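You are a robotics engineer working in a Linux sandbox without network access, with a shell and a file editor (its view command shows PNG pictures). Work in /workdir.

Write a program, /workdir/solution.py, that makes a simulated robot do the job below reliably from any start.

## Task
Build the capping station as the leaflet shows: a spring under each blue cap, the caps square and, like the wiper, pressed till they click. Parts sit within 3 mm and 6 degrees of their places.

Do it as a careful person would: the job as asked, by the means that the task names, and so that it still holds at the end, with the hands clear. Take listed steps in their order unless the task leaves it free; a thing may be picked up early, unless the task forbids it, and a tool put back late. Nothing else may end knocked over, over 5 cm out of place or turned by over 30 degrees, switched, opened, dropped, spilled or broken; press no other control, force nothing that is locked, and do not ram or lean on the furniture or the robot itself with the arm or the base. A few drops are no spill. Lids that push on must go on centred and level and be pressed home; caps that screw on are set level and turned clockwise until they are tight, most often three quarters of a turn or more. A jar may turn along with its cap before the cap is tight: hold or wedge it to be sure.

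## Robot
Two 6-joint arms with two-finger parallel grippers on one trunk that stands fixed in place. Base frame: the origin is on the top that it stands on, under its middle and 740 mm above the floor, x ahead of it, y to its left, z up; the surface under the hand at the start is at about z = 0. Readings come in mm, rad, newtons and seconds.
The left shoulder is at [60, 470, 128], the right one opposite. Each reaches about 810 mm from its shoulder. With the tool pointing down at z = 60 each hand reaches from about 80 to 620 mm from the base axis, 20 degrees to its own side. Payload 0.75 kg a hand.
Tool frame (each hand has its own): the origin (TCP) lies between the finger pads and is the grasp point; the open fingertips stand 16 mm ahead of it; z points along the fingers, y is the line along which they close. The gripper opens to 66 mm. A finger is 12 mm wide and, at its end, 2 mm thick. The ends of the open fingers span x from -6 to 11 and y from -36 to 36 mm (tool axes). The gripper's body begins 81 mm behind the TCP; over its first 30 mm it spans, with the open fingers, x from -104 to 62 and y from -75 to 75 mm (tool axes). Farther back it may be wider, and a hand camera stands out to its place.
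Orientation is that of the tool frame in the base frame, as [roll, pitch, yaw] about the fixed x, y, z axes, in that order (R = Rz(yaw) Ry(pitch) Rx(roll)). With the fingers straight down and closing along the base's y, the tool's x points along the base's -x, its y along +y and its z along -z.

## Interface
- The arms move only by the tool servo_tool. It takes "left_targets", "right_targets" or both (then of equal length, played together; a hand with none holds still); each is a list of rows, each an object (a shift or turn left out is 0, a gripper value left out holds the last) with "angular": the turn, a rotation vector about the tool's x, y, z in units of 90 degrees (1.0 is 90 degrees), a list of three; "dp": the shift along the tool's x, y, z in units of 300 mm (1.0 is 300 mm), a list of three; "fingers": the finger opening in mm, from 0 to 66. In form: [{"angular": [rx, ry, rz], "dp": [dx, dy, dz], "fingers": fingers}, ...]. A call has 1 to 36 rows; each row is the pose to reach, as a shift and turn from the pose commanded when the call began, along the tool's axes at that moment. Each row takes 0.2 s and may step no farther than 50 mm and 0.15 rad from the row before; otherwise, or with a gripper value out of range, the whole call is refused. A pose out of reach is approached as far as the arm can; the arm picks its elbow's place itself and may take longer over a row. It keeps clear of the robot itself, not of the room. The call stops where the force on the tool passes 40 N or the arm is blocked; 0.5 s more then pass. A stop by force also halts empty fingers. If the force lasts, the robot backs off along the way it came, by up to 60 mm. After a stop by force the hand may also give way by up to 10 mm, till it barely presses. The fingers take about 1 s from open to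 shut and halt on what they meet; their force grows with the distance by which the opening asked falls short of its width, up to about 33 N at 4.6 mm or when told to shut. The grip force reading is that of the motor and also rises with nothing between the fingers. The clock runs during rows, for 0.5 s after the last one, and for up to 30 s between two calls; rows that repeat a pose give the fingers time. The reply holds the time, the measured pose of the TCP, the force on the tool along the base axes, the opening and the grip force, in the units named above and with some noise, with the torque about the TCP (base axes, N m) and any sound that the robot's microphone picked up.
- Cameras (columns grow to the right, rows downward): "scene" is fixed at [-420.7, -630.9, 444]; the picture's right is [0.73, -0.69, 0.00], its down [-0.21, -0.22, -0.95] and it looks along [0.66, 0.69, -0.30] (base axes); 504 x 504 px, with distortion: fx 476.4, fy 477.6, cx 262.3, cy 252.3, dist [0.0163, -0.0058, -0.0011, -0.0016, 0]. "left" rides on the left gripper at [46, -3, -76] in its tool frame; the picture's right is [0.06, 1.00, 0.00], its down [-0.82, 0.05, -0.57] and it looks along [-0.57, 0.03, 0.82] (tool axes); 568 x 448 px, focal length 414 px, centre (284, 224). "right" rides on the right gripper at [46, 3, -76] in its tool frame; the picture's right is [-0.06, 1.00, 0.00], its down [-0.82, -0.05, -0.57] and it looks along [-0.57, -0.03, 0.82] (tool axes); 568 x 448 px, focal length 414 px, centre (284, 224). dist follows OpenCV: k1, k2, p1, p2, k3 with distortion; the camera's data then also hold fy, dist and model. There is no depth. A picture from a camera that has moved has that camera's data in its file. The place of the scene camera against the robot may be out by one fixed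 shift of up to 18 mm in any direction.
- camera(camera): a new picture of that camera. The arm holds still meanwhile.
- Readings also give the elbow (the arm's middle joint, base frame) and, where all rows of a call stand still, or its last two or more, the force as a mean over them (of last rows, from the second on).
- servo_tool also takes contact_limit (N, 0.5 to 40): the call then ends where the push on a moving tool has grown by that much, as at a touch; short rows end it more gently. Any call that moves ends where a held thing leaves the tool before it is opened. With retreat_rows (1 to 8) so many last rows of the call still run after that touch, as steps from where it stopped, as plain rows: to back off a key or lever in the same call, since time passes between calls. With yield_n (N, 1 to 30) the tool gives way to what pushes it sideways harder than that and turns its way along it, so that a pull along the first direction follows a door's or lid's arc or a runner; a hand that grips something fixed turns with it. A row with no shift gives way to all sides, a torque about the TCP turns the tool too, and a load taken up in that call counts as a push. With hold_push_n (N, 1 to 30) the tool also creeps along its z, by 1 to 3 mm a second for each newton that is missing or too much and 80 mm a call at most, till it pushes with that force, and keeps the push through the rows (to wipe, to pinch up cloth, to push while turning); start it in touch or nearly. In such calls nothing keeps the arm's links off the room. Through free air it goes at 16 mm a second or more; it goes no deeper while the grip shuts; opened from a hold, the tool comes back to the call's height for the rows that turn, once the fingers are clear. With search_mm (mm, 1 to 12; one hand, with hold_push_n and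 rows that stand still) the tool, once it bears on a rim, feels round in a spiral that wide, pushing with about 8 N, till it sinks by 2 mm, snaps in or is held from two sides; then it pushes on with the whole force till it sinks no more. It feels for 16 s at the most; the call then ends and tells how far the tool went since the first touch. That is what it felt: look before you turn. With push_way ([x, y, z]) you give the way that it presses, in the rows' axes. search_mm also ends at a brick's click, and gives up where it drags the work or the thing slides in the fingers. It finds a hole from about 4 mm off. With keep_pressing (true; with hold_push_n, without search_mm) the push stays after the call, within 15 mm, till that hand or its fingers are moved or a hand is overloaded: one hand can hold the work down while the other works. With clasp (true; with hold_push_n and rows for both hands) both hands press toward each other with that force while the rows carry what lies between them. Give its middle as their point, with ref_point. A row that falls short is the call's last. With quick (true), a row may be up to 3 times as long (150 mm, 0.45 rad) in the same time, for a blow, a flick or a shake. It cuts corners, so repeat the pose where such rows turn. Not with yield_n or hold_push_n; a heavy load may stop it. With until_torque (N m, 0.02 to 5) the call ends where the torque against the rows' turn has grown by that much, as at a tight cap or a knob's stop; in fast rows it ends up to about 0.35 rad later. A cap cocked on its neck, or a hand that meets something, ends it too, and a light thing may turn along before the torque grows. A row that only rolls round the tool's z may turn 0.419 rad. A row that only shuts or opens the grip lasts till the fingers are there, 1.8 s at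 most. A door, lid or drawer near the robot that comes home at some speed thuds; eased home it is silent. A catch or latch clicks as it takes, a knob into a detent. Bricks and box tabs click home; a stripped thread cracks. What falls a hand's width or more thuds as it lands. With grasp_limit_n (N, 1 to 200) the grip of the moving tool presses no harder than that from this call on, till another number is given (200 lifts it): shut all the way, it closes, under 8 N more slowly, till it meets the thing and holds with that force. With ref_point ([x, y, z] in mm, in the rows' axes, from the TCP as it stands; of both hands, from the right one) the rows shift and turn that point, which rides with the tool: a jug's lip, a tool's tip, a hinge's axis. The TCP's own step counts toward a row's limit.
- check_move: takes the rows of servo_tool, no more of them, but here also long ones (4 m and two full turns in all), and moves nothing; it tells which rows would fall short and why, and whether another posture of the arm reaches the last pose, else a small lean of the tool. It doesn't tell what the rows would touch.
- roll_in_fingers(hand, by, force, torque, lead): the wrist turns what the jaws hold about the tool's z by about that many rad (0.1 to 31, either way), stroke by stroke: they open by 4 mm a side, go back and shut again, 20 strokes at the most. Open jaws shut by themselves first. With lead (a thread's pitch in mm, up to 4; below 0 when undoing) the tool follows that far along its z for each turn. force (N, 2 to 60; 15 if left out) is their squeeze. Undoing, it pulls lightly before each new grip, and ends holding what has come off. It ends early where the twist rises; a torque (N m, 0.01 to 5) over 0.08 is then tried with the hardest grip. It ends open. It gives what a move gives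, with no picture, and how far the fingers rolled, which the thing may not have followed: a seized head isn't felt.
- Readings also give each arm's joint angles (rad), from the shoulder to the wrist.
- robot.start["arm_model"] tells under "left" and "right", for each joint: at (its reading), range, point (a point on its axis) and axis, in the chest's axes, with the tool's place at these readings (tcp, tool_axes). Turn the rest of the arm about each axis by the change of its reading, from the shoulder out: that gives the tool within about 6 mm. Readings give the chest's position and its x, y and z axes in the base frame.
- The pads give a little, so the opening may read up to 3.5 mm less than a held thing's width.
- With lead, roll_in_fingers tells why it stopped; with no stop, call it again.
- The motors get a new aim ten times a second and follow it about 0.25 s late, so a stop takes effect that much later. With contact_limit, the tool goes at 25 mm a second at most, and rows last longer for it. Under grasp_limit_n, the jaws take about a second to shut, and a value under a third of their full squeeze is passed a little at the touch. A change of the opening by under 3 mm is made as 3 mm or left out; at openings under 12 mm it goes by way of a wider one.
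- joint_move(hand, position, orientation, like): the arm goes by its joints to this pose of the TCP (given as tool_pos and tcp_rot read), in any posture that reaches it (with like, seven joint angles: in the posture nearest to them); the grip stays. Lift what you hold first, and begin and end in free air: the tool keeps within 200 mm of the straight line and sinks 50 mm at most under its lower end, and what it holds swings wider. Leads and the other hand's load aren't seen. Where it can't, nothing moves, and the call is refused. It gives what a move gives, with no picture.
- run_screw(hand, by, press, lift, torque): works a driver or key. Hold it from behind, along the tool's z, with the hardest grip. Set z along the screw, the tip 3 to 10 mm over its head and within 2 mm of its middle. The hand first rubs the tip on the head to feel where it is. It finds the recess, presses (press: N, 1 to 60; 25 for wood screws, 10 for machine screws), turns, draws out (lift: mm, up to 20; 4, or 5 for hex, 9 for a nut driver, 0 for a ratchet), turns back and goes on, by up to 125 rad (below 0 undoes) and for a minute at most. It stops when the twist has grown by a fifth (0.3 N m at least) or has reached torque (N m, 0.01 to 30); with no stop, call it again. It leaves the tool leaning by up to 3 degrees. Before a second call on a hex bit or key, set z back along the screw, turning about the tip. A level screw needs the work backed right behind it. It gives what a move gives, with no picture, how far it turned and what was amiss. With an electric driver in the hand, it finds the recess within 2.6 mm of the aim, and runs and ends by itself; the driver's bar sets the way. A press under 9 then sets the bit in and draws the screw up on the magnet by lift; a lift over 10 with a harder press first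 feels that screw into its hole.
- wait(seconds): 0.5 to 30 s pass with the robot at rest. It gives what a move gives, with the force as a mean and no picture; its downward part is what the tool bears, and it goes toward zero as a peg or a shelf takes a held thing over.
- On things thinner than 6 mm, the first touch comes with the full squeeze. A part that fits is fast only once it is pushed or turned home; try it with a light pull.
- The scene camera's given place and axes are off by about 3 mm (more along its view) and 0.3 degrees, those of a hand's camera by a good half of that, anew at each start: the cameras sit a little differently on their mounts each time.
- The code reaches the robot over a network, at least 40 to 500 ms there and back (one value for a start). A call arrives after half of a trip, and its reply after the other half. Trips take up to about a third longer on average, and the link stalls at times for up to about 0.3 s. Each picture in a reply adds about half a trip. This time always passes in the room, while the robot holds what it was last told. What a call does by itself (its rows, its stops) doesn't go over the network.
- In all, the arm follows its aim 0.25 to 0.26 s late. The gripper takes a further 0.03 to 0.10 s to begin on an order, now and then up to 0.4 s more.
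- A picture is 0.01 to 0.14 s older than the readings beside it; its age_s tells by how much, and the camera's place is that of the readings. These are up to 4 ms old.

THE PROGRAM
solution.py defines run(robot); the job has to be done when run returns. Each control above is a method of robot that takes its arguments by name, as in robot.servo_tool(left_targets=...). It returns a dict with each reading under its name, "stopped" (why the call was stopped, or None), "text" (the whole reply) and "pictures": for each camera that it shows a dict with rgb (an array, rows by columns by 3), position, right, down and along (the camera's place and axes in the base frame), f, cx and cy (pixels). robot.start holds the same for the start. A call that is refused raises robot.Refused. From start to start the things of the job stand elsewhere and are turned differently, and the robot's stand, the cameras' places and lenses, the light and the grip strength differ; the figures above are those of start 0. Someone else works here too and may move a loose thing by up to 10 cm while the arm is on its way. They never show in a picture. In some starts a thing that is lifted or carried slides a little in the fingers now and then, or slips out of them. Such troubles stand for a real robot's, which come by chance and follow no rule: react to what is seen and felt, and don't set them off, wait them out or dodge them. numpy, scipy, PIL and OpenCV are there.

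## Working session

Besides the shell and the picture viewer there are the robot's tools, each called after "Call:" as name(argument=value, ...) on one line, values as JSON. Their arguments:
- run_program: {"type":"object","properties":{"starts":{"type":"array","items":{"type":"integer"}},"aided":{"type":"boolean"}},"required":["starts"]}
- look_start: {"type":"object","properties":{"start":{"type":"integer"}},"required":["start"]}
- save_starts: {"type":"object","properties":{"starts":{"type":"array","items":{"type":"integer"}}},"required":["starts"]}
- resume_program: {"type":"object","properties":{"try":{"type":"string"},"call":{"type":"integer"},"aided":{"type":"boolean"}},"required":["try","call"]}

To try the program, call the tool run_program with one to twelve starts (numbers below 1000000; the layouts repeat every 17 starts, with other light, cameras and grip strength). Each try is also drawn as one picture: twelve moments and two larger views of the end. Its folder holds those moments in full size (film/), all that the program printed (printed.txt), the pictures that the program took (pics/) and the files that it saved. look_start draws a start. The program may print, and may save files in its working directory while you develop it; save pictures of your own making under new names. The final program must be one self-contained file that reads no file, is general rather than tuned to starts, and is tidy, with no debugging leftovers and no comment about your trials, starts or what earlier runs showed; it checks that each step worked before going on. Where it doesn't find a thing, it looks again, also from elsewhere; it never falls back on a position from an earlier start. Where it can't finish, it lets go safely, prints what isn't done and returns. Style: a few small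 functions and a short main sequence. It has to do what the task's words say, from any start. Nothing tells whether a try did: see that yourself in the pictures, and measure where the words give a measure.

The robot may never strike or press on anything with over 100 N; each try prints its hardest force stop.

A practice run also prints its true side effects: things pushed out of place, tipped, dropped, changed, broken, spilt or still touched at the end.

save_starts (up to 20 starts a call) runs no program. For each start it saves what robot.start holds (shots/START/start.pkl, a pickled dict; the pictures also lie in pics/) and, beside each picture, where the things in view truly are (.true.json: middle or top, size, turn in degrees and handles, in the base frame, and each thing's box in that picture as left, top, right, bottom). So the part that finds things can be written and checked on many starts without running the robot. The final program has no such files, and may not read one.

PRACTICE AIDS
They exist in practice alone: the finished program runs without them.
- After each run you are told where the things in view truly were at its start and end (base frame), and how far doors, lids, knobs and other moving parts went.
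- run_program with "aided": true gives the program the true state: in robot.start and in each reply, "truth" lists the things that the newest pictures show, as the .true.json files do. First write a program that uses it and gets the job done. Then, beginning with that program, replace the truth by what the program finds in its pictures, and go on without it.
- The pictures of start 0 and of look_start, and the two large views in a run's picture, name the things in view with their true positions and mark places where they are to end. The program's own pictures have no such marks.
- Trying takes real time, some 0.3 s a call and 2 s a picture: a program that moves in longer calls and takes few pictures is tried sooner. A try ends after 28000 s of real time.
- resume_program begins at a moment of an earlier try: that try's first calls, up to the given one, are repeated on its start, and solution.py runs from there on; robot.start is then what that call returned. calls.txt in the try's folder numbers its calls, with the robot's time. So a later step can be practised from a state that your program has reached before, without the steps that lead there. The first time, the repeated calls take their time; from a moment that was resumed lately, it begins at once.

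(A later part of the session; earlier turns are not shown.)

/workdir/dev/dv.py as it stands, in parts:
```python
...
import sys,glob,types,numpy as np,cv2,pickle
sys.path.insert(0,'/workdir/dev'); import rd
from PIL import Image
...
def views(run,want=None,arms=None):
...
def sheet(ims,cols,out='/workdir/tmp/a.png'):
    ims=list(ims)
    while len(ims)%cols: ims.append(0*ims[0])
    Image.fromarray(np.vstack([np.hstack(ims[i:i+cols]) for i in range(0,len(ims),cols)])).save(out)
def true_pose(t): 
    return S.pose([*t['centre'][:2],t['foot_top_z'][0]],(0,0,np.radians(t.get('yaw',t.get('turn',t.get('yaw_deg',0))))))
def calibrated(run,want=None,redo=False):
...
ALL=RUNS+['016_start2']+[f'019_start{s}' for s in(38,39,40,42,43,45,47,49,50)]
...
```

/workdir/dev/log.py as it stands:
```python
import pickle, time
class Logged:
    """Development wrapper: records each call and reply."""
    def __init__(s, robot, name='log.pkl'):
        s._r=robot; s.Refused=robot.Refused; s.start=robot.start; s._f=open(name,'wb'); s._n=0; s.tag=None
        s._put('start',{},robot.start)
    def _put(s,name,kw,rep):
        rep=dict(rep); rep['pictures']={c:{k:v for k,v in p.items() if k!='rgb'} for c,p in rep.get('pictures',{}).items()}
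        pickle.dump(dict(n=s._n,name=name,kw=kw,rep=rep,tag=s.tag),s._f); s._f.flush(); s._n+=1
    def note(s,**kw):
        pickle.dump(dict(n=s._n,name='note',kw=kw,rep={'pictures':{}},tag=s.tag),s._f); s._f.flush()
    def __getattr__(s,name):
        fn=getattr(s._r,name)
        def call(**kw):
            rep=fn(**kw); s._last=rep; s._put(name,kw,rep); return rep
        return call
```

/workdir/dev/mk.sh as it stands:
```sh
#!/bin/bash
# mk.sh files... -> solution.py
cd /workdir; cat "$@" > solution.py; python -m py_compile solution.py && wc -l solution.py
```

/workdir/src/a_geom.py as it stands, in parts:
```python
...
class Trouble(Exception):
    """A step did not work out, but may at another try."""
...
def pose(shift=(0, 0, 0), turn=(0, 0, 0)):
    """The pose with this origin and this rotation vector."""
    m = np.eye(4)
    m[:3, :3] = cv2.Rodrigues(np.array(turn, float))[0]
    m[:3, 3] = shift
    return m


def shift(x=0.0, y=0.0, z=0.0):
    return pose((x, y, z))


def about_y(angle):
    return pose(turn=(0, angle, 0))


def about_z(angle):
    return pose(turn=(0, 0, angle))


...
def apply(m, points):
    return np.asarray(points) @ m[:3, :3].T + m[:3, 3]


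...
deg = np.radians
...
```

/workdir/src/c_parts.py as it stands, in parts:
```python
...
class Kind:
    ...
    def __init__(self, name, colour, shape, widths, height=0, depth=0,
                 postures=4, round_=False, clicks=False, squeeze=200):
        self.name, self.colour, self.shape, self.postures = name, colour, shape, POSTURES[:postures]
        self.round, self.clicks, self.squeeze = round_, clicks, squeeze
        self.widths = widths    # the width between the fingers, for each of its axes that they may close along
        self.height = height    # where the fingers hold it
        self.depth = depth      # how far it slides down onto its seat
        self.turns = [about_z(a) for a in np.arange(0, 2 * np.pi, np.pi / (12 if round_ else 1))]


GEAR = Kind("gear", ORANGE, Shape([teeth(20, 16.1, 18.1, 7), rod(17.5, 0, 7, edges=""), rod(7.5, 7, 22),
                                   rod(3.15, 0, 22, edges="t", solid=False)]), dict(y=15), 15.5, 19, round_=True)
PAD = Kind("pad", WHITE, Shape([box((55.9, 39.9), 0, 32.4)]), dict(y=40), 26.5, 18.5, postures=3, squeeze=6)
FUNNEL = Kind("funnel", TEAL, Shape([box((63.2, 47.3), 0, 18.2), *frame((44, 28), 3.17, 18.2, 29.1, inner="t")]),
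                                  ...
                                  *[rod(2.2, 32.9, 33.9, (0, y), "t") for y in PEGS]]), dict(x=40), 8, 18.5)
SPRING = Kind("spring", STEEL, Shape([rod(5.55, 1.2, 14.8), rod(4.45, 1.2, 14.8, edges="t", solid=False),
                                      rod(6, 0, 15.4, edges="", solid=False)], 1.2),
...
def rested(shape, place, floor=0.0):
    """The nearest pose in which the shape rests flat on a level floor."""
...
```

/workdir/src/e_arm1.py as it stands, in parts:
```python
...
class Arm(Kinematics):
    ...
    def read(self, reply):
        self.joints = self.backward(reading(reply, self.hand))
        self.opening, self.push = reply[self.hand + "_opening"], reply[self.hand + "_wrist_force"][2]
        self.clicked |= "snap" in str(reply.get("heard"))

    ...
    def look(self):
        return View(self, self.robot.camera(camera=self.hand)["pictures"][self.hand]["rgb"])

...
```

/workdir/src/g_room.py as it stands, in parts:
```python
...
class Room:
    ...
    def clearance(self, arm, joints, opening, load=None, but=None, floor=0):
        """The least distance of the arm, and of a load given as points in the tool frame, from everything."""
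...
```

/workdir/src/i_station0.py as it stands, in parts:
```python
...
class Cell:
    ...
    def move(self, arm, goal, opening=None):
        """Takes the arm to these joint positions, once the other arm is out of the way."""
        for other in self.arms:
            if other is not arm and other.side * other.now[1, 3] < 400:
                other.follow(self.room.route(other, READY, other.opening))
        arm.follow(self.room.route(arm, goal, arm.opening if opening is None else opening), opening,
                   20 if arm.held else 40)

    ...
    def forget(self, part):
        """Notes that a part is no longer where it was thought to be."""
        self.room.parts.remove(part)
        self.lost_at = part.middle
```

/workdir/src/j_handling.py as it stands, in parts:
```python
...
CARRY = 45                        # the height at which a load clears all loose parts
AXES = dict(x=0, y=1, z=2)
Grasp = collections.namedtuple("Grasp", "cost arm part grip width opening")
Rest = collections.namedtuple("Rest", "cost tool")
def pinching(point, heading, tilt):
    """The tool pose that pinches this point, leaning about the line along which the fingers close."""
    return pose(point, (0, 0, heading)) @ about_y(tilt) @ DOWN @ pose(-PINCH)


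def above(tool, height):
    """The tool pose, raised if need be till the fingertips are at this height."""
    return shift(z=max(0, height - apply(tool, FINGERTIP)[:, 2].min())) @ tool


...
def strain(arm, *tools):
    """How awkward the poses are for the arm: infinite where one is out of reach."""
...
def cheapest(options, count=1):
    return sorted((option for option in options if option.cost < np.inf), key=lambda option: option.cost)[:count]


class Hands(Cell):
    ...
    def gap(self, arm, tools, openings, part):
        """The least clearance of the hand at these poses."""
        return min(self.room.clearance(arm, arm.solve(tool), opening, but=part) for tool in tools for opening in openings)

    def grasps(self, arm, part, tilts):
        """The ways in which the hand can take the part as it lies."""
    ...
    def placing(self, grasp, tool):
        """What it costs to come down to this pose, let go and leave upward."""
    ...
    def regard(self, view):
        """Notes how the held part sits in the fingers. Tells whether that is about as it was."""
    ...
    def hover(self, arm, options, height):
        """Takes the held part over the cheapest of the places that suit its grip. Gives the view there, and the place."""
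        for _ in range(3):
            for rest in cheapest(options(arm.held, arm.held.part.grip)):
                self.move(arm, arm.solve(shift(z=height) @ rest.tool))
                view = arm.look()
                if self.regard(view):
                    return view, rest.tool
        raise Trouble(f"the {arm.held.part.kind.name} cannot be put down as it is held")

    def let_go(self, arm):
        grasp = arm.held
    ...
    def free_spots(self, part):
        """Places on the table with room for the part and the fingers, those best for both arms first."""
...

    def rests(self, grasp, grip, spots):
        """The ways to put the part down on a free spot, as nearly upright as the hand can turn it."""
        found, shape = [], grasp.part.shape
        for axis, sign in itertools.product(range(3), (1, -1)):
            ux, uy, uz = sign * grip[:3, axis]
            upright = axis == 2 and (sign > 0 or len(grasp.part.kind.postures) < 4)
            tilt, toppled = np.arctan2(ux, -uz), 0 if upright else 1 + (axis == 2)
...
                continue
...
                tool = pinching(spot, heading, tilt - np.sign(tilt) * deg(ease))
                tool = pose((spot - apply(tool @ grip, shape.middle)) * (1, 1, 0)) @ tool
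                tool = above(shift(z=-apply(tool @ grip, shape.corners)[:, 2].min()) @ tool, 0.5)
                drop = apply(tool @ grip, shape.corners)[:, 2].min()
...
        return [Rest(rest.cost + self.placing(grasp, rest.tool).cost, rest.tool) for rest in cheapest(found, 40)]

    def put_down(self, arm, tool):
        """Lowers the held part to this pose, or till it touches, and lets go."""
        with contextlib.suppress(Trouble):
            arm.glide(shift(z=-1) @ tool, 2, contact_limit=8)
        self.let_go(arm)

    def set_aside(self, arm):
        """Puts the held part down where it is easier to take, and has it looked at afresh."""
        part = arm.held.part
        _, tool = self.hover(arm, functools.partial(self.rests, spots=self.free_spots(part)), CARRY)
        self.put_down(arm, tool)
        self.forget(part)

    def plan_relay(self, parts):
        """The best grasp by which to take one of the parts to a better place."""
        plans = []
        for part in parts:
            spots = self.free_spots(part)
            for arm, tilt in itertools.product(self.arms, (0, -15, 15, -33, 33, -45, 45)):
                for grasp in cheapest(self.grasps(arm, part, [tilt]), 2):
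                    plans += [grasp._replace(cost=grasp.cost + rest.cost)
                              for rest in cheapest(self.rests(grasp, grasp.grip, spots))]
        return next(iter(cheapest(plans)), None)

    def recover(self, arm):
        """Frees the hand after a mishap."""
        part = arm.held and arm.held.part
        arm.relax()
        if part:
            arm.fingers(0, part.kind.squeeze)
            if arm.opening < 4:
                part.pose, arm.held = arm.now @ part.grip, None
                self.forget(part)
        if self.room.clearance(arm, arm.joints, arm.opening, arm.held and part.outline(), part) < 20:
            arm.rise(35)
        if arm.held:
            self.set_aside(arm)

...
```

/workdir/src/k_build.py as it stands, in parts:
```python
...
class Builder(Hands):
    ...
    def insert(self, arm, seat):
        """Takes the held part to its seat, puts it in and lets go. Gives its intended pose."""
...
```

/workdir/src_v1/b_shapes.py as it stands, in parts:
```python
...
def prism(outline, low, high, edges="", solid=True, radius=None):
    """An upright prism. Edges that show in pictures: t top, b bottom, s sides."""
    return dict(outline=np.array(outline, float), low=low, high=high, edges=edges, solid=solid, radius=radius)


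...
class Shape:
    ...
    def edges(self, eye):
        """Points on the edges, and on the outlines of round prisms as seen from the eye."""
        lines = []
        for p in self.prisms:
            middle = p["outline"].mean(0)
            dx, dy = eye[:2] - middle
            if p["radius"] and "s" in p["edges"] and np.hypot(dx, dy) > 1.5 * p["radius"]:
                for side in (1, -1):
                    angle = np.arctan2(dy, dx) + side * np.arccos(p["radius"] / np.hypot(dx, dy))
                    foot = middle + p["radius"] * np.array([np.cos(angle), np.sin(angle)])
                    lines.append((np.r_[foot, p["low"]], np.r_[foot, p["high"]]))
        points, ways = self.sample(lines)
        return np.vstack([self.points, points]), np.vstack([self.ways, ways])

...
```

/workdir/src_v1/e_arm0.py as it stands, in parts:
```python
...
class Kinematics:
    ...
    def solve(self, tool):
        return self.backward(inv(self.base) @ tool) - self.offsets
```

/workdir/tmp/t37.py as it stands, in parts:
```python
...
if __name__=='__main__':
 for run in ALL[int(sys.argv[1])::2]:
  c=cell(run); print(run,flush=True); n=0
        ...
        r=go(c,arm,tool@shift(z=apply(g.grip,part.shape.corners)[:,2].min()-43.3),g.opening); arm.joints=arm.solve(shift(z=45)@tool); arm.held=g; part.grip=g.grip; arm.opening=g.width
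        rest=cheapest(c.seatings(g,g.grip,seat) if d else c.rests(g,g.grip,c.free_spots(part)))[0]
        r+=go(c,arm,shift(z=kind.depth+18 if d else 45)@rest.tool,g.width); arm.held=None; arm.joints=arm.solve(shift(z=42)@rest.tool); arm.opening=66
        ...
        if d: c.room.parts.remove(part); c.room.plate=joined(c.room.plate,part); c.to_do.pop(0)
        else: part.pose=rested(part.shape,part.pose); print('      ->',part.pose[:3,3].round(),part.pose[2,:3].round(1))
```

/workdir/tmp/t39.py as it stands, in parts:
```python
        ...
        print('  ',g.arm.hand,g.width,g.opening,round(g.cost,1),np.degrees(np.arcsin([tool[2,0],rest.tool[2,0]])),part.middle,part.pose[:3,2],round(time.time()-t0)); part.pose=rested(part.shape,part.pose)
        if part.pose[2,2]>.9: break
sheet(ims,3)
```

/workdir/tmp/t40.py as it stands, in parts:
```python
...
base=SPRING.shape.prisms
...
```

```bash
cd /workdir && export OMP_NUM_THREADS=1 OPENBLAS_NUM_THREADS=1 && python - <<'EOF'
p='/workdir/src/b_shapes.py'; s=open(p).read()
s=s.replace('''"""An upright prism. Edges that show in pictures: t top, b bottom, s sides."""''','''"""An upright prism. Edges that show in pictures: t top, b bottom, s sides, c coils (in a side view)."""''')
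s=s.replace('''            dx, dy = eye[:2] - middle
''','''            dx, dy = eye[:2] - middle
            if "c" in p["edges"] and abs(eye[2] - p["high"] / 2) < 0.7 * np.hypot(dx, dy):
                for z in np.linspace(p["low"], p["high"], 6)[1:-1]:
                    ring = np.c_[p["outline"], np.full(len(p["outline"]), z)]
                    lines += zip(ring, np.roll(ring, -1, 0))
''')
open(p,'w').write(s)
p='/workdir/tmp/t40.py'; s=open(p).read()
s=s[:s.index("VAR={")]+"VAR={'plain':base,'side':[dict(base[0],edges='tbsc')]+base[1:]}\n"+s[s.index("res={"):]
open(p,'w').write(s)
EOF
(python tmp/t40.py 0 > tmp/o0.txt 2>&1 & python tmp/t40.py 1 > tmp/o1.txt 2>&1; wait); cat tmp/o0.txt tmp/o1.txt | cut -c5-
```

```text
start17 [263. 203.   8.] up | plain m0.88 a 0 e2.7 gap1.13 1v 0.75 d0.6 | side m0.88 a 0 e2.7 gap1.10 1v 0.75 d0.6
start17 [ 255. -129.    8.] up | plain m0.76 a 0 e1.8 gap0.78 1v 0.78 d0.4 | side m0.76 a 0 e1.8 gap0.65 1v 0.78 d0.4
start17 [422. -58.   8.] up | plain m0.34 a 0 e2.2 gap0.24 1v 0.01 d8.5 | side m0.34 a 0 e2.2 gap0.28 1v 0.01 d8.5
start17 [364. -94.   8.] up | plain m0.69 a 0 e2.1 gap0.62 1v 0.71 d0.5 | side m0.69 a 0 e2.1 gap0.71 1v 0.71 d0.5
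start20 [ 354. -104.    8.] up | plain m0.78 a 0 e2.9 gap1.14 1v 0.74 d0.2 | side m0.78 a 0 e2.9 gap1.36 1v 0.74 d0.2
start20 [370. -18.   8.] up | plain m0.73 a 0 e2.6 gap0.88 1v 0.68 d0.1 | side m0.73 a 0 e2.6 gap1.02 1v 0.68 d0.1
start20 [327. 108.   8.] up | plain m0.86 a 0 e2.4 gap1.32 1v 0.86 d0.3 | side m0.86 a 0 e2.4 gap1.39 1v 0.86 d0.3
start20 [ 153. -329.    8.] up | plain m0.78 a 0 e2.7 gap1.21 1v 0.74 d0.4 | side m0.78 a 0 e2.7 gap1.03 1v 0.74 d0.4
start27 [ 396. -267.    6.] LY | plain m0.63 a89 e2.5 gap0.08 1v 0.53 d1.3 | side m0.61 a 2 e2.8 gap0.21 1v 0.65 d3.5
start27 [383.  41.   8.] up | plain m0.83 a 0 e1.7 gap1.10 1v 0.78 d0.6 | side m0.83 a 0 e1.7 gap1.14 1v 0.78 d0.6
start27 [ 268. -231.    8.] up | plain m0.65 a 0 e3.1 gap0.82 1v 0.65 d0.6 | side m0.65 a 0 e3.1 gap0.68 1v 0.65 d0.6
start27 [ 94. -38.   8.] up | plain m0.70 a 0 e2.3 gap0.82 1v 0.67 d0.7 | side m0.70 a 0 e2.3 gap0.76 1v 0.67 d0.7
start31 [ 436. -220.    6.] LY | plain m0.72 a 1 e1.8 gap0.46 1v 0.73 d0.4 | side m0.74 a 4 e2.1 gap0.80 1v 0.70 d1.0
start31 [307. -54.  18.] up | plain m0.82 a 0 e1.3 gap0.24 1v 0.85 d0.3 | side m0.82 a 0 e1.3 gap0.24 1v 0.85 d0.3
start31 [ 359. -297.    8.] up | plain m0.87 a 0 e2.4 gap0.84 1v 0.81 d0.4 | side m0.87 a 0 e2.4 gap0.84 1v 0.81 d0.4
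start31 [  66. -124.    8.] up | plain m0.89 a 0 e1.6 gap1.11 1v 0.86 d0.6 | side m0.89 a 0 e1.6 gap0.76 1v 0.86 d0.6
start18 [339.  53.  14.] up | plain m0.84 a 0 e2.3 gap0.34 1v 0.82 d0.3 | side m0.84 a 0 e2.3 gap0.34 1v 0.82 d0.3
start18 [ 285. -246.    8.] up | plain m0.73 a 0 e1.7 gap0.77 1v 0.67 d0.9 | side m0.73 a 0 e1.7 gap0.86 1v 0.67 d0.9
start18 [  95. -183.    8.] up | plain m0.84 a 0 e2.6 gap1.28 1v 0.82 d0.6 | side m0.84 a 0 e2.6 gap0.99 1v 0.82 d0.6
start18 [ 163. -102.    8.] up | plain m0.75 a 0 e2.1 gap0.77 1v 0.71 d0.2 | side m0.75 a 0 e2.1 gap0.73 1v 0.71 d0.2
start24 [215.  11.   8.] up | plain m0.77 a 0 e2.5 gap0.57 1v 0.70 d0.8 | side m0.77 a 0 e2.5 gap0.57 1v 0.70 d0.8
start24 [361. -25.   8.] up | plain m0.70 a 0 e1.8 gap0.37 1v 0.72 d0.5 | side m0.70 a 0 e1.8 gap0.42 1v 0.72 d0.5
start24 [ 319. -143.    8.] up | plain m0.76 a 0 e1.7 gap0.70 1v 0.70 d0.2 | side m0.76 a 0 e1.7 gap0.65 1v 0.70 d0.2
start24 [ 180. -146.    8.] up | plain m0.80 a 0 e1.8 gap0.78 1v 0.83 d0.9 | side m0.80 a 0 e1.8 gap0.63 1v 0.83 d0.9
start29 [ 246. -161.    8.] up | plain m0.81 a 0 e2.0 gap1.43 1v 0.82 d0.4 | side m0.81 a 0 e2.0 gap1.10 1v 0.82 d0.4
start29 [280. -78.   8.] up | plain m0.74 a 0 e2.7 gap0.86 1v 0.81 d0.9 | side m0.74 a 0 e2.7 gap0.75 1v 0.81 d0.9
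start29 [ 367. -400.    8.] up | plain m0.83 a 0 e3.3 gap1.36 1v 0.77 d0.2 | side m0.83 a 0 e3.3 gap1.09 1v 0.77 d0.2
start29 [423. -37.   8.] up | plain m0.74 a 0 e2.4 gap0.78 1v 0.69 d0.3 | side m0.74 a 0 e2.4 gap0.63 1v 0.69 d0.3
start40 [204.   5.   6.] LY | plain m0.79 a 1 e1.7 gap0.26 1v 0.83 d0.9 | side m0.78 a 3 e3.1 gap0.55 1v 0.74 d1.2
```

```bash
cd /workdir && export OMP_NUM_THREADS=1 OPENBLAS_NUM_THREADS=1 && sed -i 's/Shape(\[rod(5.55, 1.2, 14.8), rod(4.45, 1.2, 14.8, edges="t", solid=False),/Shape([rod(5.55, 1.2, 14.8, edges="tbsc"), rod(4.45, 1.2, 14.8, edges="t", solid=False),/' src/c_parts.py && grep -n tbsc src/c_parts.py && sed -i 's/if part.pose\[2,2\]>.9: break/if abs(part.pose[2,2])>.9: break/' tmp/t39.py && python tmp/t39.py
```

```text
51:SPRING = Kind("spring", STEEL, Shape([rod(5.55, 1.2, 14.8, edges="tbsc"), rod(4.45, 1.2, 14.8, edges="t", solid=False),
strip 0.6237762237762238
    is it spring 0 [0. 0. 1.] 0.52 0.91
    is it spring 0 [1. 0. 0.] 0.59 1.41
011_start27 0.5949656750572082 [ 393.51 -267.61    6.08] [ 396.29 -266.92    6.08] [-0.65  0.76  0.  ] [ 0.63 -0.78  0.  ] 8.366879448016334
   right 15 33 35.8 [-0. -0.] [90.   60.    6.08] [-0.87  0.5   0.  ] 1
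   left 12 30 9.1 [-33.  41.] [90.   60.    9.08] [ 0.14  0.24 -0.96] 4
strip 0.8985024958402662
    is it spring 0 [0. 0. 1.] 0.56 1.1
    is it spring 0 [1. 0. 0.] 0.75 2.14
011_start31 0.7482678983833718 [ 433.66 -219.86    6.08] [ 435.67 -219.79    6.08] [-0.98 -0.21 -0.  ] [-0.98 -0.2   0.  ] 11.373659168083634
   right 12 30 6.8 [ 33. -49.] [120.    15.     8.47] [-0.07  0.12  0.99] 3
    is it spring 0 [0. 0. 1.] 0.6 1.27
    is it spring 0 [1. 0. 0.] 0.79 2.35
    is it spring 5.3 [0. 0. 1.] 0.56 1.12
    is it spring 5.3 [1. 0. 0.] 0.68 1.82
019_start40 0.7943262411347518 [201.4    6.1    6.08] [203.85   5.37   6.08] [-0.99 -0.11  0.  ] [-1.   -0.08  0.  ] 14.70079691071848
   left 12 30 7.7 [ 33. -49.] [150.  -15.    9.3] [ 0.07  0.12 -0.99] 6
```

```bash
cd /workdir && export OMP_NUM_THREADS=1 OPENBLAS_NUM_THREADS=1 && python - <<'EOF'
p='/workdir/src/j_handling.py'; s=open(p).read()
old=s[s.index("        for _ in range(3):\n            for rest in cheapest(options"):s.index("        raise Trouble(f\"the {arm.held.part.kind.name} cannot")]
new='''        for _ in range(3):
            rests = cheapest(options(arm.held, arm.held.part.grip))
            if not rests:
                break
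            self.move(arm, arm.solve(shift(z=height) @ rests[0].tool))
            view = arm.look()
            if self.regard(view):
                return view, rests[0].tool
'''
open(p,'w').write(s.replace(old,new))
p='/workdir/tmp/t37.py'; s=open(p).read()
s=s.replace("else: part.pose=rested(part.shape,part.pose); print","else: part.pose=rested(part.shape,part.pose@(about_y(np.pi) if part.pose[2,2]<-.9 else np.eye(4))); print")
open(p,'w').write(s)
EOF
cat > dev/wrap.py <<'EOF'


import builtins, time as _time
_run = run
def run(robot):
    """development: log every call, and stamp printed lines with call number, robot time and processor time"""
    global print
    np.set_printoptions(precision=2, suppress=True, linewidth=220)
    robot = Logged(robot); robot._last = robot.start; robot.tag = 'survey'; clock = [0]
    def print(*a):
        clock[0] = robot._last.get('clock', clock[0])
        if a and str(a[0]).strip() == 'plan': robot.tag = a[1]
        builtins.print(f"[{robot._n} {clock[0]:.0f}s {_time.process_time():.0f}]", *a, flush=True)
    _run(robot)
EOF
dev/mk.sh src/*.py dev/log.py dev/wrap.py
(python tmp/t37.py 0 > tmp/o0.txt 2>&1 & python tmp/t37.py 1 > tmp/o1.txt 2>&1; wait); cat tmp/o0.txt tmp/o1.txt
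```

```text
1441 solution.py
010_start17
011_start20
011_start27
  spring False right [ 391. -261.    6.] w15 o21 c39.2 tilt15 1s
      -> [127. -15.   6.] [-1.  0.  0.]
  spring False right [127. -15.   6.] w15 o33 c32.4 tilt0 4s
      -> [127. -15.   6.] [-1.  0.  0.]
  spring False right [127. -15.   6.] w15 o33 c32.4 tilt0 4s
      -> [127. -15.   6.] [-1.  0.  0.]
  spring False right [127. -15.   6.] w15 o33 c32.4 tilt0 4s
      -> [127. -15.   6.] [-1.  0.  0.]
  spring False right [127. -15.   6.] w15 o33 c32.4 tilt0 4s
      -> [127. -15.   6.] [-1.  0.  0.]
  spring False right [127. -15.   6.] w15 o33 c32.4 tilt0 4s
      -> [127. -15.   6.] [-1.  0.  0.]
  spring False right [127. -15.   6.] w15 o33 c32.4 tilt0 4s
      -> [127. -15.   6.] [-1.  0.  0.]
  spring False right [127. -15.   6.] w15 o33 c32.4 tilt0 4s
      -> [127. -15.   6.] [-1.  0.  0.]
  spring False right [127. -15.   6.] w15 o33 c32.4 tilt0 4s
      -> [127. -15.   6.] [-1.  0.  0.]
  spring False right [127. -15.   6.] w15 o33 c32.4 tilt0 4s
      -> [127. -15.   6.] [-1.  0.  0.]
  spring False right [127. -15.   6.] w15 o33 c32.4 tilt0 4s
      -> [127. -15.   6.] [-1.  0.  0.]
  spring False right [127. -15.   6.] w15 o33 c32.4 tilt0 4s
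      -> [127. -15.   6.] [-1.  0.  0.]
011_start31
  spring False right [307. -54.  10.] w12 o30 c1.1 tilt0 9s
      -> [150.   0.   0.] [0. 0. 1.]
  spring False right [ 443. -218.    6.] w12 o30 c6.7 tilt33 2s
      -> [120.  15.   0.] [-0. -0.  1.]
019_start38
  cap False right [ 47. -72.   0.] w18 o36 c3.6 tilt15 2s
      -> [120. -30.   0.] [0. 0. 1.]
019_start40
  spring False right [ 221. -139.    6.] w12 o30 c1.2 tilt0 8s
      -> [135. -30.   0.] [0. 0. 1.]
  spring False right [212.   6.   6.] w12 o30 c32.5 tilt0 4s
      -> [150.  -7.   6.] [-1.  0.  0.]
  spring False right [150.  -7.   6.] w12 o30 c8.0 tilt33 5s
      -> [120.  15.   0.] [-0.  0.  1.]
019_start43
019_start47
019_start50
  spring False right [277. -46.   6.] w12 o30 c2.4 tilt0 9s
      -> [135.   0.   0.] [0. 0. 1.]
011_start18
  spring False left [339.  53.   6.] w12 o30 c1.8 tilt0 7s
      -> [150. -30.   0.] [0. 0. 1.]
011_start24
  spring True right [215.  11.   0.] w12 o30 c5.3 tilt0 1s
011_start29
016_start2
  spring False left [309.  33.  10.] w12 o30 c1.1 tilt0 9s
      -> [150.   0.   0.] [ 0. -0.  1.]
019_start39
  spring False left [213.  91.  10.] w12 o30 c4.1 tilt0 11s
      -> [285.   0.   0.] [ 0. -0.  1.]
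019_start42
  cap False right [  87. -332.    0.] w18 o36 c1.7 tilt0 2s
      -> [135.  15.   0.] [ 0. -0.  1.]
019_start45
  spring False right [287. -42.  10.] w12 o30 c1.0 tilt0 9s
      -> [150.   0.   0.] [0. 0. 1.]
019_start49
  spring True right [439. -21.   0.] w12 o30 c7.0 tilt0 0s
```

```bash
cd /workdir && export OMP_NUM_THREADS=1 OPENBLAS_NUM_THREADS=1 && python - <<'EOF'
p='/workdir/src/c_parts.py'; s=open(p).read()
s=s.replace('''        self.turns = [about_z(a) for a in np.arange(0, 2 * np.pi, np.pi / (12 if round_ else 1))]
''','''        self.turns = [about_z(a) for a in np.arange(0, 2 * np.pi, np.pi / (12 if round_ else 1))]

    def upright(self, rise):
        """Whether it stands about right when its z axis rises so much. Some parts are alike at both ends."""
        return (rise if len(self.postures) == 4 else abs(rise)) > 0.5
''')
open(p,'w').write(s)
p='/workdir/src/j_handling.py'; s=open(p).read()
s=s.replace('''AXES = dict(x=0, y=1, z=2)
''','''LEANS = 33, -45                   # tilts of a grasp from which the hand can stand up what lies on its side
AXES = dict(x=0, y=1, z=2)
''')
s=s.replace('''        return min(self.room.clearance(arm, arm.solve(tool), opening, but=part) for tool in tools for opening in openings)
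''','''        least = np.inf
        for tool, opening in itertools.product(tools, openings):
            if least > 0:
                least = min(least, self.room.clearance(arm, arm.solve(tool), opening, but=part))
        return least
''')
old=s[s.index("    def rests(self"):s.index("    def put_down(self")]
new='''    def rests(self, grasp, grip, spots):
        """The ways to put the part down on a free spot, first those in which it is nearest to upright."""
        found, shape = [], grasp.part.shape
        for axis, sign in itertools.product(range(3), (1, -1)):
            ux, uy, uz = sign * grip[:3, axis]
            tilt, toppled = np.arctan2(ux, -uz), 1 if axis < 2 else 0 if grasp.part.kind.upright(sign) else 2
            if abs(uy) > 0.5 or abs(tilt) > deg(65):
                continue
            for (cost, spot), heading, ease in itertools.product(spots, np.arange(12) * np.pi / 6, (0, 8, 16)):
                tool = pinching(spot, heading, tilt - np.sign(tilt) * deg(ease))
                tool = pose((spot - apply(tool @ grip, shape.middle)) * (1, 1, 0)) @ tool
                tool = above(shift(z=-apply(tool @ grip, shape.corners)[:, 2].min()) @ tool, 0.5)
                drop = apply(tool @ grip, shape.corners)[:, 2].min()
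                found.append(Rest(cost + 30 * toppled + ease / 6 + drop + strain(grasp.arm, tool), tool))
        for cost, tool in cheapest(found, None):
            cost += self.placing(grasp, tool).cost
            if cost < np.inf:
                yield Rest(cost, tool)

    def can_stand_up(self, part, place):
        """Whether the part, laid down so, is upright or leaves the hand room to stand it up."""
        part.pose = rested(part.shape, place)
        return part.kind.upright(part.pose[2, 2]) or any(
            part.kind.upright(-grasp.grip[2, 2]) for arm in self.arms for grasp in self.grasps(arm, part, LEANS))

'''
s=s.replace(old,new)
old=s[s.index("    def set_aside(self"):s.index("    def recover(self")]
new='''    def set_aside(self, arm):
        """Puts the held part down where it is easier to take, and has it looked at afresh."""
        part = arm.held.part

        def options(grasp, grip):
            return [Rest(cost + 10 * (not self.can_stand_up(part, tool @ grip)), tool)
                    for cost, tool in itertools.islice(self.rests(grasp, grip, self.free_spots(part)), 24)]

        self.put_down(arm, self.hover(arm, options, CARRY)[1])
        self.forget(part)

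    def plan_relay(self, parts):
        """The best grasp by which to take one of the parts to a better place."""
        plans = []
        for part in parts:
            spots = self.free_spots(part)
            for arm, tilt in itertools.product(self.arms, (0, -15, 15, -30, *LEANS)):
                plans += [grasp._replace(cost=grasp.cost + rest.cost)
                          for grasp in cheapest(self.grasps(arm, part, [tilt]), 2)
                          for rest in itertools.islice(self.rests(grasp, grasp.grip, spots), 4)]
        return next(iter(cheapest(plans)), None)

'''
s=s.replace(old,new)
open(p,'w').write(s)
p='/workdir/tmp/t37.py'; s=open(p).read()
s=s.replace("c.rests(g,g.grip,c.free_spots(part)))[0]","[Rest(k+10*(not c.can_stand_up(part,t@g.grip)),t) for k,t in itertools.islice(c.rests(g,g.grip,c.free_spots(part)),24)])[0]")
s=s.replace("for run in ALL[int(sys.argv[1])::2]:","for run in (ALL[int(sys.argv[1])::2] if len(sys.argv[1])==1 else sys.argv[1:]):")
open(p,'w').write(s)
EOF
dev/mk.sh src/*.py dev/log.py dev/wrap.py
(python tmp/t37.py 011_start27 019_start38 > tmp/o0.txt 2>&1 & python tmp/t37.py 011_start31 019_start40 > tmp/o1.txt 2>&1; wait); cat tmp/o0.txt tmp/o1.txt
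```

```text
1462 solution.py
011_start27
  spring False right [ 391. -261.    6.] w15 o21 c39.2 tilt15 0s
      -> [131.  -8.   6.] [-1.  0.  0.]
  spring False right [131.  -8.   6.] w12 o30 c6.1 tilt33 2s
      -> [120.  30.   0.] [-0. -0.  1.]
019_start38
  cap False right [ 47. -72.   0.] w18 o36 c3.6 tilt15 1s
      -> [120. -30.   0.] [0. 0. 1.]
011_start31
  spring False right [307. -54.  10.] w12 o30 c1.1 tilt0 2s
      -> [150.   0.   0.] [0. 0. 1.]
  spring False right [ 443. -218.    6.] w12 o30 c6.7 tilt33 1s
      -> [120.  15.   0.] [-0. -0.  1.]
019_start40
  spring False right [ 221. -139.    6.] w12 o30 c1.2 tilt0 3s
      -> [135. -30.   0.] [0. 0. 1.]
  spring False right [212.   6.   6.] w12 o30 c32.5 tilt0 2s
      -> [150.  -7.   6.] [-1.  0.  0.]
  spring False right [150.  -7.   6.] w12 o30 c8.0 tilt33 2s
      -> [120.  15.   0.] [-0.  0.  1.]
```

Call:
run_program(starts=[0,14], aided=true)

```text
start 0: the program ran to its end; ended at 1008 s after 363 calls; force stops 0; side effects: none; picture: runs/020_start0/film.png
truly, at the start (base frame, mm): lift gear middle [144.0, -7.0, 11.0], turned -115.0 degrees; waste ink pad middle [435.0, 43.0, 17.0], turned -146.0 degrees; spittoon funnel middle [127.0, 322.0, 15.0], turned 64.0 degrees; cap sled middle [84.0, 102.0, 17.0], turned -99.0 degrees; cap spring middle [264.0, 204.0, 8.0], turned 101.0 degrees; cap spring middle [255.0, -128.0, 8.0], turned -20.0 degrees; cap spring middle [423.0, -57.0, 8.0], turned 28.0 degrees; cap spring middle [365.0, -93.0, 8.0], turned 170.0 degrees; nozzle wiper middle [342.0, 280.0, 16.0], turned 140.0 degrees; nozzle cap middle [288.0, -259.0, 9.0], turned 89.0 degrees; nozzle cap middle [427.0, -114.0, 9.0], turned 60.0 degrees; nozzle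 cap middle [507.0, -270.0, 9.0], turned 34.0 degrees; nozzle cap middle [222.0, -195.0, 9.0], turned -78.0 degrees; peg strip middle [375.0, -255.0, 8.0], turned -90.0 degrees; station leaflet middle [619.0, 59.0, 133.0], turned -87.0 degrees
truly, at the end (base frame, mm): lift gear middle [249.0, -19.0, 21.0], turned -107.0 degrees; waste ink pad middle [285.0, 107.0, 36.0], turned -90.0 degrees; spittoon funnel middle [127.0, 322.0, 15.0], turned 64.0 degrees; cap sled middle [84.0, 102.0, 17.0], turned -99.0 degrees; cap spring middle [264.0, 204.0, 8.0], turned 101.0 degrees; cap spring middle [255.0, -128.0, 8.0], turned -20.0 degrees; cap spring middle [423.0, -57.0, 8.0], turned 28.0 degrees; cap spring middle [365.0, -93.0, 8.0], turned 170.0 degrees; nozzle wiper middle [342.0, 280.0, 16.0], turned 140.0 degrees; nozzle cap middle [288.0, -259.0, 9.0], turned 89.0 degrees; nozzle cap middle [427.0, -114.0, 9.0], turned 60.0 degrees; nozzle cap middle [222.0, -195.0, 9.0], turned -78.0 degrees; peg strip middle [375.0, -255.0, 8.0], turned -90.0 degrees
    plan pad True left [432.32  41.59   0.  ] 40 58 1.5 0
[156 437s 49]     see pad 0.97 [ 0.69  0.49 -0.56 -0.03 -0.08 -0.1 ]
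[157 450s 50]     settle [-0.95 -0.2  -4.99] [-3.51  6.61  4.21  5.28 -5.13 -1.64] [-1.15 -1.31  0.47  0.29  0.66 -0.91]
[158 453s 50]     settle [ 0.33 -0.03  0.82] [-0.22 -0.25 -2.27  1.72  1.44 -3.34] [ 0.25 -3.95 -1.22 -1.82  2.71 -0.26]
[159 453s 50]     see pad 0.9 [-0.47  0.17  0.05 -0.06  0.07 -0.  ]
[161 460s 50]     at grasp [-0.01 -0.65  0.39  0.15 -0.13  0.22] opening 35.8
[164 460s 50]     in hand 0.58 [ 1.03  0.19  6.7   0.09 -1.71  0.04] [0.4  0.37 0.27 0.36 0.38 0.27 0.58 0.44 0.3 ] 34.2
[166 460s 50]     in hand 0.58 [ 0.02  0.01  0.07  0.02  0.7  -0.1 ] [0.58 0.36 0.4  0.54 0.36 0.49 0.44 0.39 0.43] 34.2
[166 460s 50]     station 0.9 [ 0.27 -0.29 -0.31 -0.01  0.01  0.02]
[167 473s 50]     settle [ 0.43 -1.57  2.01] [-0.81 -2.31 -3.76 -0.54  0.09 -1.23] [ 0.25 -3.95 -1.22 -1.82  2.71 -0.26]
[168 476s 50]     settle [0.58 0.28 0.75] [ 0.5  -3.51  2.63  1.85 -2.83  1.5 ] [ 0.58 -3.03  0.29 -1.61  2.68  0.23]
[169 478s 50]     settle [ 0.45 -0.93  0.95] [-1.43  0.71 -4.63  2.2   2.31 -0.82] [ 0.38 -1.62 -0.77 -2.35  3.81 -0.36]
[170 481s 50]     settle [-0.35  0.08  0.06] [ 0.28 -0.51  0.64 -1.65  0.34  0.51] [ 0.95 -1.91  1.09 -3.23  2.88 -0.03]
[171 483s 50]     down 15.0 [ 0.5  -0.25 15.46] 1.5 False
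[172 485s 51]     down 10.5 [ 0.08  0.16 11.13] 1.4 False
[173 487s 51]     down 6.0 [-0.18  0.59  8.01] 3.6 False
[174 489s 51]     down 1.5 [0.71 1.17 4.98] 5.7 False
[175 494s 51]     stir 2.5 [ 2.98 -0.98  1.25] 3.1 False
[176 496s 51]     down -3 [ 3.08 -0.32 -0.69] 5.6 False
[181 496s 51]     check 0.41 [-0.4   0.81  2.77 -0.8   0.23 -2.53]
[183 496s 51]     check 0.3 [ 0.34 -0.26  0.02  1.64  0.65  3.31]
[185 496s 51]     check 0.47 [-0.33 -1.29  1.89 -0.89  0.13  2.1 ]
[188 496s 51]     check 0.41 [ 0.85  0.03  4.4  -0.02  2.    0.11]
[190 496s 51]     check 0.55 [-0.45 -0.56  3.03 -0.42 -0.49  1.37]
[190 496s 51] Trying again: the pad does not sit in its place
[207 496s 53]     nothing at [ 68.67 296.96  10.  ]
[220 496s 54]     nothing at [281.06 160.13  10.  ]
[226 496s 55]     nothing at [253.11  54.67  10.  ]
[255 496s 58]     nothing at [287.   179.99  10.  ]
[263 496s 59]     nothing at [310.33 176.64  10.  ]
[291 496s 63]     nothing at [297.09 162.61  10.  ]
[359 496s 71] Not finished: a pad was not found. Still to be fitted: pad, funnel, wiper, sled, spring, spring, spring, spring, cap, cap, cap, cap

start 14: the program ran to its end; ended at 1555 s after 522 calls; force stops 0; side effects: none; picture: runs/020_start14/film.png
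truly, at the start (base frame, mm): waste ink pad middle [390.0, 117.0, 17.0], turned 2.0 degrees; spittoon funnel middle [262.0, 226.0, 15.0], turned 167.0 degrees; cap sled middle [392.0, 322.0, 17.0], turned 161.0 degrees; cap spring middle [434.0, -223.0, 6.0], turned 101.0 degrees; cap spring middle [306.0, -56.0, 18.0], turned -145.0 degrees; cap spring middle [357.0, -300.0, 8.0], turned 14.0 degrees; nozzle cap middle [248.0, -153.0, 9.0], turned 44.0 degrees; nozzle cap middle [414.0, -415.0, 9.0], turned 128.0 degrees; nozzle cap middle [207.0, -216.0, 9.0], turned -59.0 degrees; nozzle cap middle [303.0, -168.0, 9.0], turned -59.0 degrees; station leaflet middle [624.0, 29.0, 133.0], turned -90.0 degrees; peg strip middle [453.0, -189.0, 8.0], turned -71.0 degrees
truly, at the end (base frame, mm): lift gear middle [249.0, -19.0, 21.0], turned 139.0 degrees; waste ink pad middle [285.0, 107.0, 27.0], turned -90.0 degrees; spittoon funnel middle [285.0, 107.0, 45.0], turned -90.0 degrees; cap sled middle [289.0, -19.0, 36.0], turned 90.0 degrees; cap spring middle [290.0, -31.0, 39.0], turned -178.0 degrees; cap spring middle [289.0, -56.0, 39.0], turned 45.0 degrees; cap spring middle [290.0, 17.0, 39.0], turned -159.0 degrees; cap spring middle [289.0, -8.0, 39.0], turned 68.0 degrees; nozzle wiper middle [285.0, 63.0, 26.0], turned 90.0 degrees; nozzle cap middle [289.0, 17.0, 55.0], turned 90.0 degrees; nozzle cap middle [289.0, -31.0, 55.0], turned -90.0 degrees; nozzle cap middle [289.0, -7.0, 55.0], turned -90.0 degrees; nozzle cap middle [289.0, -55.0, 55.0], turned -90.0 degrees; peg strip middle [453.0, -189.0, 8.0], turned -71.0 degrees
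[ 0.53 -3.17  4.27 -0.15 -0.08 -0.71]
[469 1409s 95]     down 3.5 [ 0.04 -0.41  3.01] 1.0 False
[470 1412s 95]     down -3 [0.48 0.45 1.62] 10.6 False
[471 1414s 95]     press 10 [286.17  -0.8   67.21] 11.6 True
[476 1414s 95]     check 0.96 [ 0.04 -0.23  0.08  0.09 -0.21 -0.02]
[476 1414s 95]     plan cap True right [ 414.47 -411.22    0.  ] 28 46 1.5 0
[478 1414s 95]     see cap 0.91 [ 0.55  0.02  0.22 -0.   -0.03  0.29]
[479 1435s 95]     settle [0.79 0.08 0.79] [-0.82 -0.82 -2.    1.52  0.2  -4.93] [ 0.53 -3.17  4.27 -0.15 -0.08 -0.71]
[480 1435s 95]     see cap 0.9 [-0.32 -0.26  0.11  0.07 -0.04 -0.14]
[482 1442s 96]     at grasp [-0.35 -0.89  1.04  0.11  0.11  0.28] opening 27.5
[486 1442s 96]     in hand 0.86 [ 0.45  0.08 -0.19  0.22 -0.25  0.23] [0.86 0.76 0.66 0.62 0.53 0.53 0.55 0.52 0.31] 27.5
[486 1442s 96]     station 0.76 [ 0.1   0.01  0.62  0.16 -0.22  0.01]
[487 1460s 96]     settle [-0.05 -0.31 -0.85] [-1.39  2.03 -0.57  2.8   1.47 -3.49] [ 0.53 -3.17  4.27 -0.15 -0.08 -0.71]
[488 1462s 96]     down 3.5 [0.04 0.02 3.26] 1.3 False
[489 1465s 96]     down -3 [-0.26 -0.21  0.36] 9.2 True
[494 1465s 96]     check 0.96 [-0.41  0.18  0.16  0.11 -0.06  0.32]
[494 1465s 96]     plan cap True right [ 301.52 -166.47    0.  ] 28 46 1.5 0
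[496 1465s 96]     see cap 0.95 [ 0.45  0.59  0.38 -0.06  0.01  0.44]
[497 1482s 96]     settle [0.82 0.29 1.03] [-0.65 -1.05 -2.45 -1.15  1.39 -3.86] [ 0.53 -3.17  4.27 -0.15 -0.08 -0.71]
[498 1482s 96]     see cap 0.91 [ 1.01 -0.45  0.42 -0.05 -0.03  0.01]
[500 1488s 97]     at grasp [ 0.33 -0.18  0.17 -0.06  0.02  0.17] opening 27.5
[503 1488s 97]     in hand 0.63 [ 0.03 -0.05 -0.83 -0.43 -7.58  0.22] [0.63 0.54 0.5  0.56 0.65 0.58 0.44 0.38 0.45] 27.5
[506 1488s 97]     in hand 0.88 [-0.94  0.16  1.1   0.32  8.32 -0.15] [0.52 0.54 0.88 0.57 0.57 0.48 0.44 0.44 0.46] 27.5
[509 1488s 97]     in hand 0.82 [-0.06 -0.02  0.06  0.2  -1.15  0.23] [0.82 0.57 0.55 0.55 0.55 0.48 0.54 0.46 0.4 ] 27.5
[509 1488s 97]     station 0.72 [0.13 0.11 0.18 0.07 0.07 0.03]
[510 1526s 97]     settle [-0.72  0.17 -1.13] [ 1.61 -0.18  4.24 -0.21 -5.   -3.39] [ 0.53 -3.17  4.27 -0.15 -0.08 -0.71]
[511 1529s 97]     settle [ 0.4   0.13 -0.42] [-1.24  3.85 -4.94  1.4   4.26  2.21] [-0.12 -3.1   2.58 -0.07  1.92  0.65]
[512 1532s 97]     down 3.5 [-0.16 -0.53  4.28] 1.9 False
[513 1534s 97]     down -3 [0.4  0.26 0.89] 9.8 True
[518 1534s 97]     check 0.96 [ 0.03 -0.1   0.6  -0.13 -0.37 -0.12]
[518 1534s 98] The capping station is built.
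```

```bash
cd /workdir && export OMP_NUM_THREADS=1 OPENBLAS_NUM_THREADS=1 && grep -v "is it\|settle" runs/020_start0/printed.txt | cut -c1-170 | head -60 && cat > tmp/t41.py <<'EOF'
import sys; sys.path.insert(0,'/workdir/dev')
from dv import *
run=sys.argv[1]; a,b=int(sys.argv[2]),int(sys.argv[3]); name=sys.argv[4] if len(sys.argv)>4 else None
arms,V=views(run,lambda e:a<=e['n']<=b); ims=[]
for v in V:
    print(v.n,v.arm.hand,round(v.opening,1),[(t['centre'],t['yaw'],t['tilt'],t['foot_top_z']) for t in (v.truth or []) if name and name in t['name']])
    im=np.ascontiguousarray(v.rgb[::-1,::-1]); cv2.putText(im,str(v.n),(3,14),0,.5,(255,255,0),1,cv2.LINE_AA); ims.append(im)
sheet(ims,3)
EOF
python tmp/t41.py 020_start0 157 185 pad
```

```text
[72 0s 13]     inspected peg strip 0.74 [ 371.58 -257.22    7.75] [0. 0. 1.] 2
[76 0s 15]     inspected gear 0.96 [140.91  -8.97  11.  ] [-0. -0.  1.] 2
[82 0s 22]     inspected pad 0.69 [432.32  41.59  16.2 ] [ 0. -0.  1.] 2
[86 0s 25]     inspected funnel 0.92 [124.1  319.76  14.55] [0. 0. 1.] 2
[90 0s 27]     inspected wiper 0.83 [339.37 278.3   16.25] [-0. -0.  1.] 2
[94 0s 28]     nothing at [244.88  59.02  10.  ]
[98 0s 35]     inspected sled 0.92 [ 80.6  100.2   16.95] [ 0. -0.  1.] 2
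[104 0s 37]     inspected cap 0.85 [ 423.26 -115.65    8.35] [ 0. -0.  1.] 2
[108 0s 38]     inspected cap 0.83 [ 219.18 -197.07    8.35] [ 0. -0.  1.] 2
[112 0s 40]     inspected cap 0.88 [ 285.07 -261.52    8.35] [-0. -0.  1.] 2
[116 0s 41]     inspected cap 0.71 [ 504.06 -271.61    8.35] [-0. -0.  1.] 2
[120 0s 43]     inspected spring 0.82 [419.74 -58.65   7.7 ] [-0. -0.  1.] 2
[124 0s 44]     inspected spring 0.85 [361.46 -94.8    7.7 ] [-0.  0.  1.] 2
[128 0s 45]     inspected spring 0.78 [ 252.23 -129.76    7.7 ] [-0. -0.  1.] 2
[133 0s 47]     inspected spring 0.74 [260.82 202.57   7.7 ] [0. 0. 1.] 2
[133 0s 48]     plan gear True left [140.91  -8.97   0.  ] 15 33 0.9 0
[135 0s 48]     see gear 0.96 [ 1.21  0.89 -0.21  0.05 -0.14  0.09]
[137 409s 48]     see gear 0.95 [-1.34 -0.63 -0.28  0.01 -0.01 -0.  ]
[139 414s 49]     at grasp [-0.41 -0.59 -1.48  0.24  0.02  0.12] opening 13.4
[142 414s 49]     in hand 0.88 [-0.25 -0.07  0.71  0.21 -0.19 -0.26] [0.88 0.55 0.51 0.88 0.43 0.5  0.56 0.51 0.44] 13.4
[142 414s 49]     station 0.91 [-0.24  0.79 -0.01 -0.05  0.04  0.06]
[145 429s 49]     down 15.5 [-0.75 -0.1  14.9 ] 1.8 False
[146 431s 49]     down 11.0 [-0.8  -0.22 10.1 ] 1.9 False
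[147 433s 49]     down 6.5 [-0.82 -0.06  5.51] 1.9 False
[148 435s 49]     down 2.0 [-0.49 -0.06  1.2 ] 1.2 False
[149 437s 49]     down -3 [-0.75 -0.21 -1.41] 8.6 False
[154 437s 49]     check 0.94 [ 0.06 -0.06 -0.25 -0.1  -0.03  0.47]
[154 437s 49]     plan pad True left [432.32  41.59   0.  ] 40 58 1.5 0
[156 437s 49]     see pad 0.97 [ 0.69  0.49 -0.56 -0.03 -0.08 -0.1 ]
[159 453s 50]     see pad 0.9 [-0.47  0.17  0.05 -0.06  0.07 -0.  ]
[161 460s 50]     at grasp [-0.01 -0.65  0.39  0.15 -0.13  0.22] opening 35.8
[164 460s 50]     in hand 0.58 [ 1.03  0.19  6.7   0.09 -1.71  0.04] [0.4  0.37 0.27 0.36 0.38 0.27 0.58 0.44 0.3 ] 34.2
[166 460s 50]     in hand 0.58 [ 0.02  0.01  0.07  0.02  0.7  -0.1 ] [0.58 0.36 0.4  0.54 0.36 0.49 0.44 0.39 0.43] 34.2
[166 460s 50]     station 0.9 [ 0.27 -0.29 -0.31 -0.01  0.01  0.02]
[171 483s 50]     down 15.0 [ 0.5  -0.25 15.46] 1.5 False
[172 485s 51]     down 10.5 [ 0.08  0.16 11.13] 1.4 False
[173 487s 51]     down 6.0 [-0.18  0.59  8.01] 3.6 False
[174 489s 51]     down 1.5 [0.71 1.17 4.98] 5.7 False
[175 494s 51]     stir 2.5 [ 2.98 -0.98  1.25] 3.1 False
[176 496s 51]     down -3 [ 3.08 -0.32 -0.69] 5.6 False
[181 496s 51]     check 0.41 [-0.4   0.81  2.77 -0.8   0.23 -2.53]
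[183 496s 51]     check 0.3 [ 0.34 -0.26  0.02  1.64  0.65  3.31]
[185 496s 51]     check 0.47 [-0.33 -1.29  1.89 -0.89  0.13  2.1 ]
[188 496s 51]     check 0.41 [ 0.85  0.03  4.4  -0.02  2.    0.11]
[190 496s 51]     check 0.55 [-0.45 -0.56  3.03 -0.42 -0.49  1.37]
[190 496s 51] Trying again: the pad does not sit in its place
[207 496s 53]     nothing at [ 68.67 296.96  10.  ]
[220 496s 54]     nothing at [281.06 160.13  10.  ]
[226 496s 55]     nothing at [253.11  54.67  10.  ]
[255 496s 58]     nothing at [287.   179.99  10.  ]
[263 496s 59]     nothing at [310.33 176.64  10.  ]
[291 496s 63]     nothing at [297.09 162.61  10.  ]
[359 496s 71] Not finished: a pad was not found. Still to be fitted: pad, funnel, wiper, sled, spring, spring, spring, spring, cap, cap, cap, cap
158 left 57.9 [([435.0, 43.0, 17.0], -146.0, 0, [0.0, 34.0])]
163 left 34.2 [([286.0, 106.0, 71.0], -90.0, 1, [54.0, 88.0])]
165 left 34.2 [([288.0, 106.0, 78.0], -90.0, 1, [60.0, 95.0])]
180 left 65.9 [([285.0, 107.0, 36.0], -90.0, 22, [10.0, 62.0])]
182 left 65.9 [([285.0, 107.0, 36.0], -90.0, 22, [10.0, 62.0])]
184 left 65.9 [([285.0, 107.0, 36.0], -90.0, 22, [10.0, 62.0])]
```

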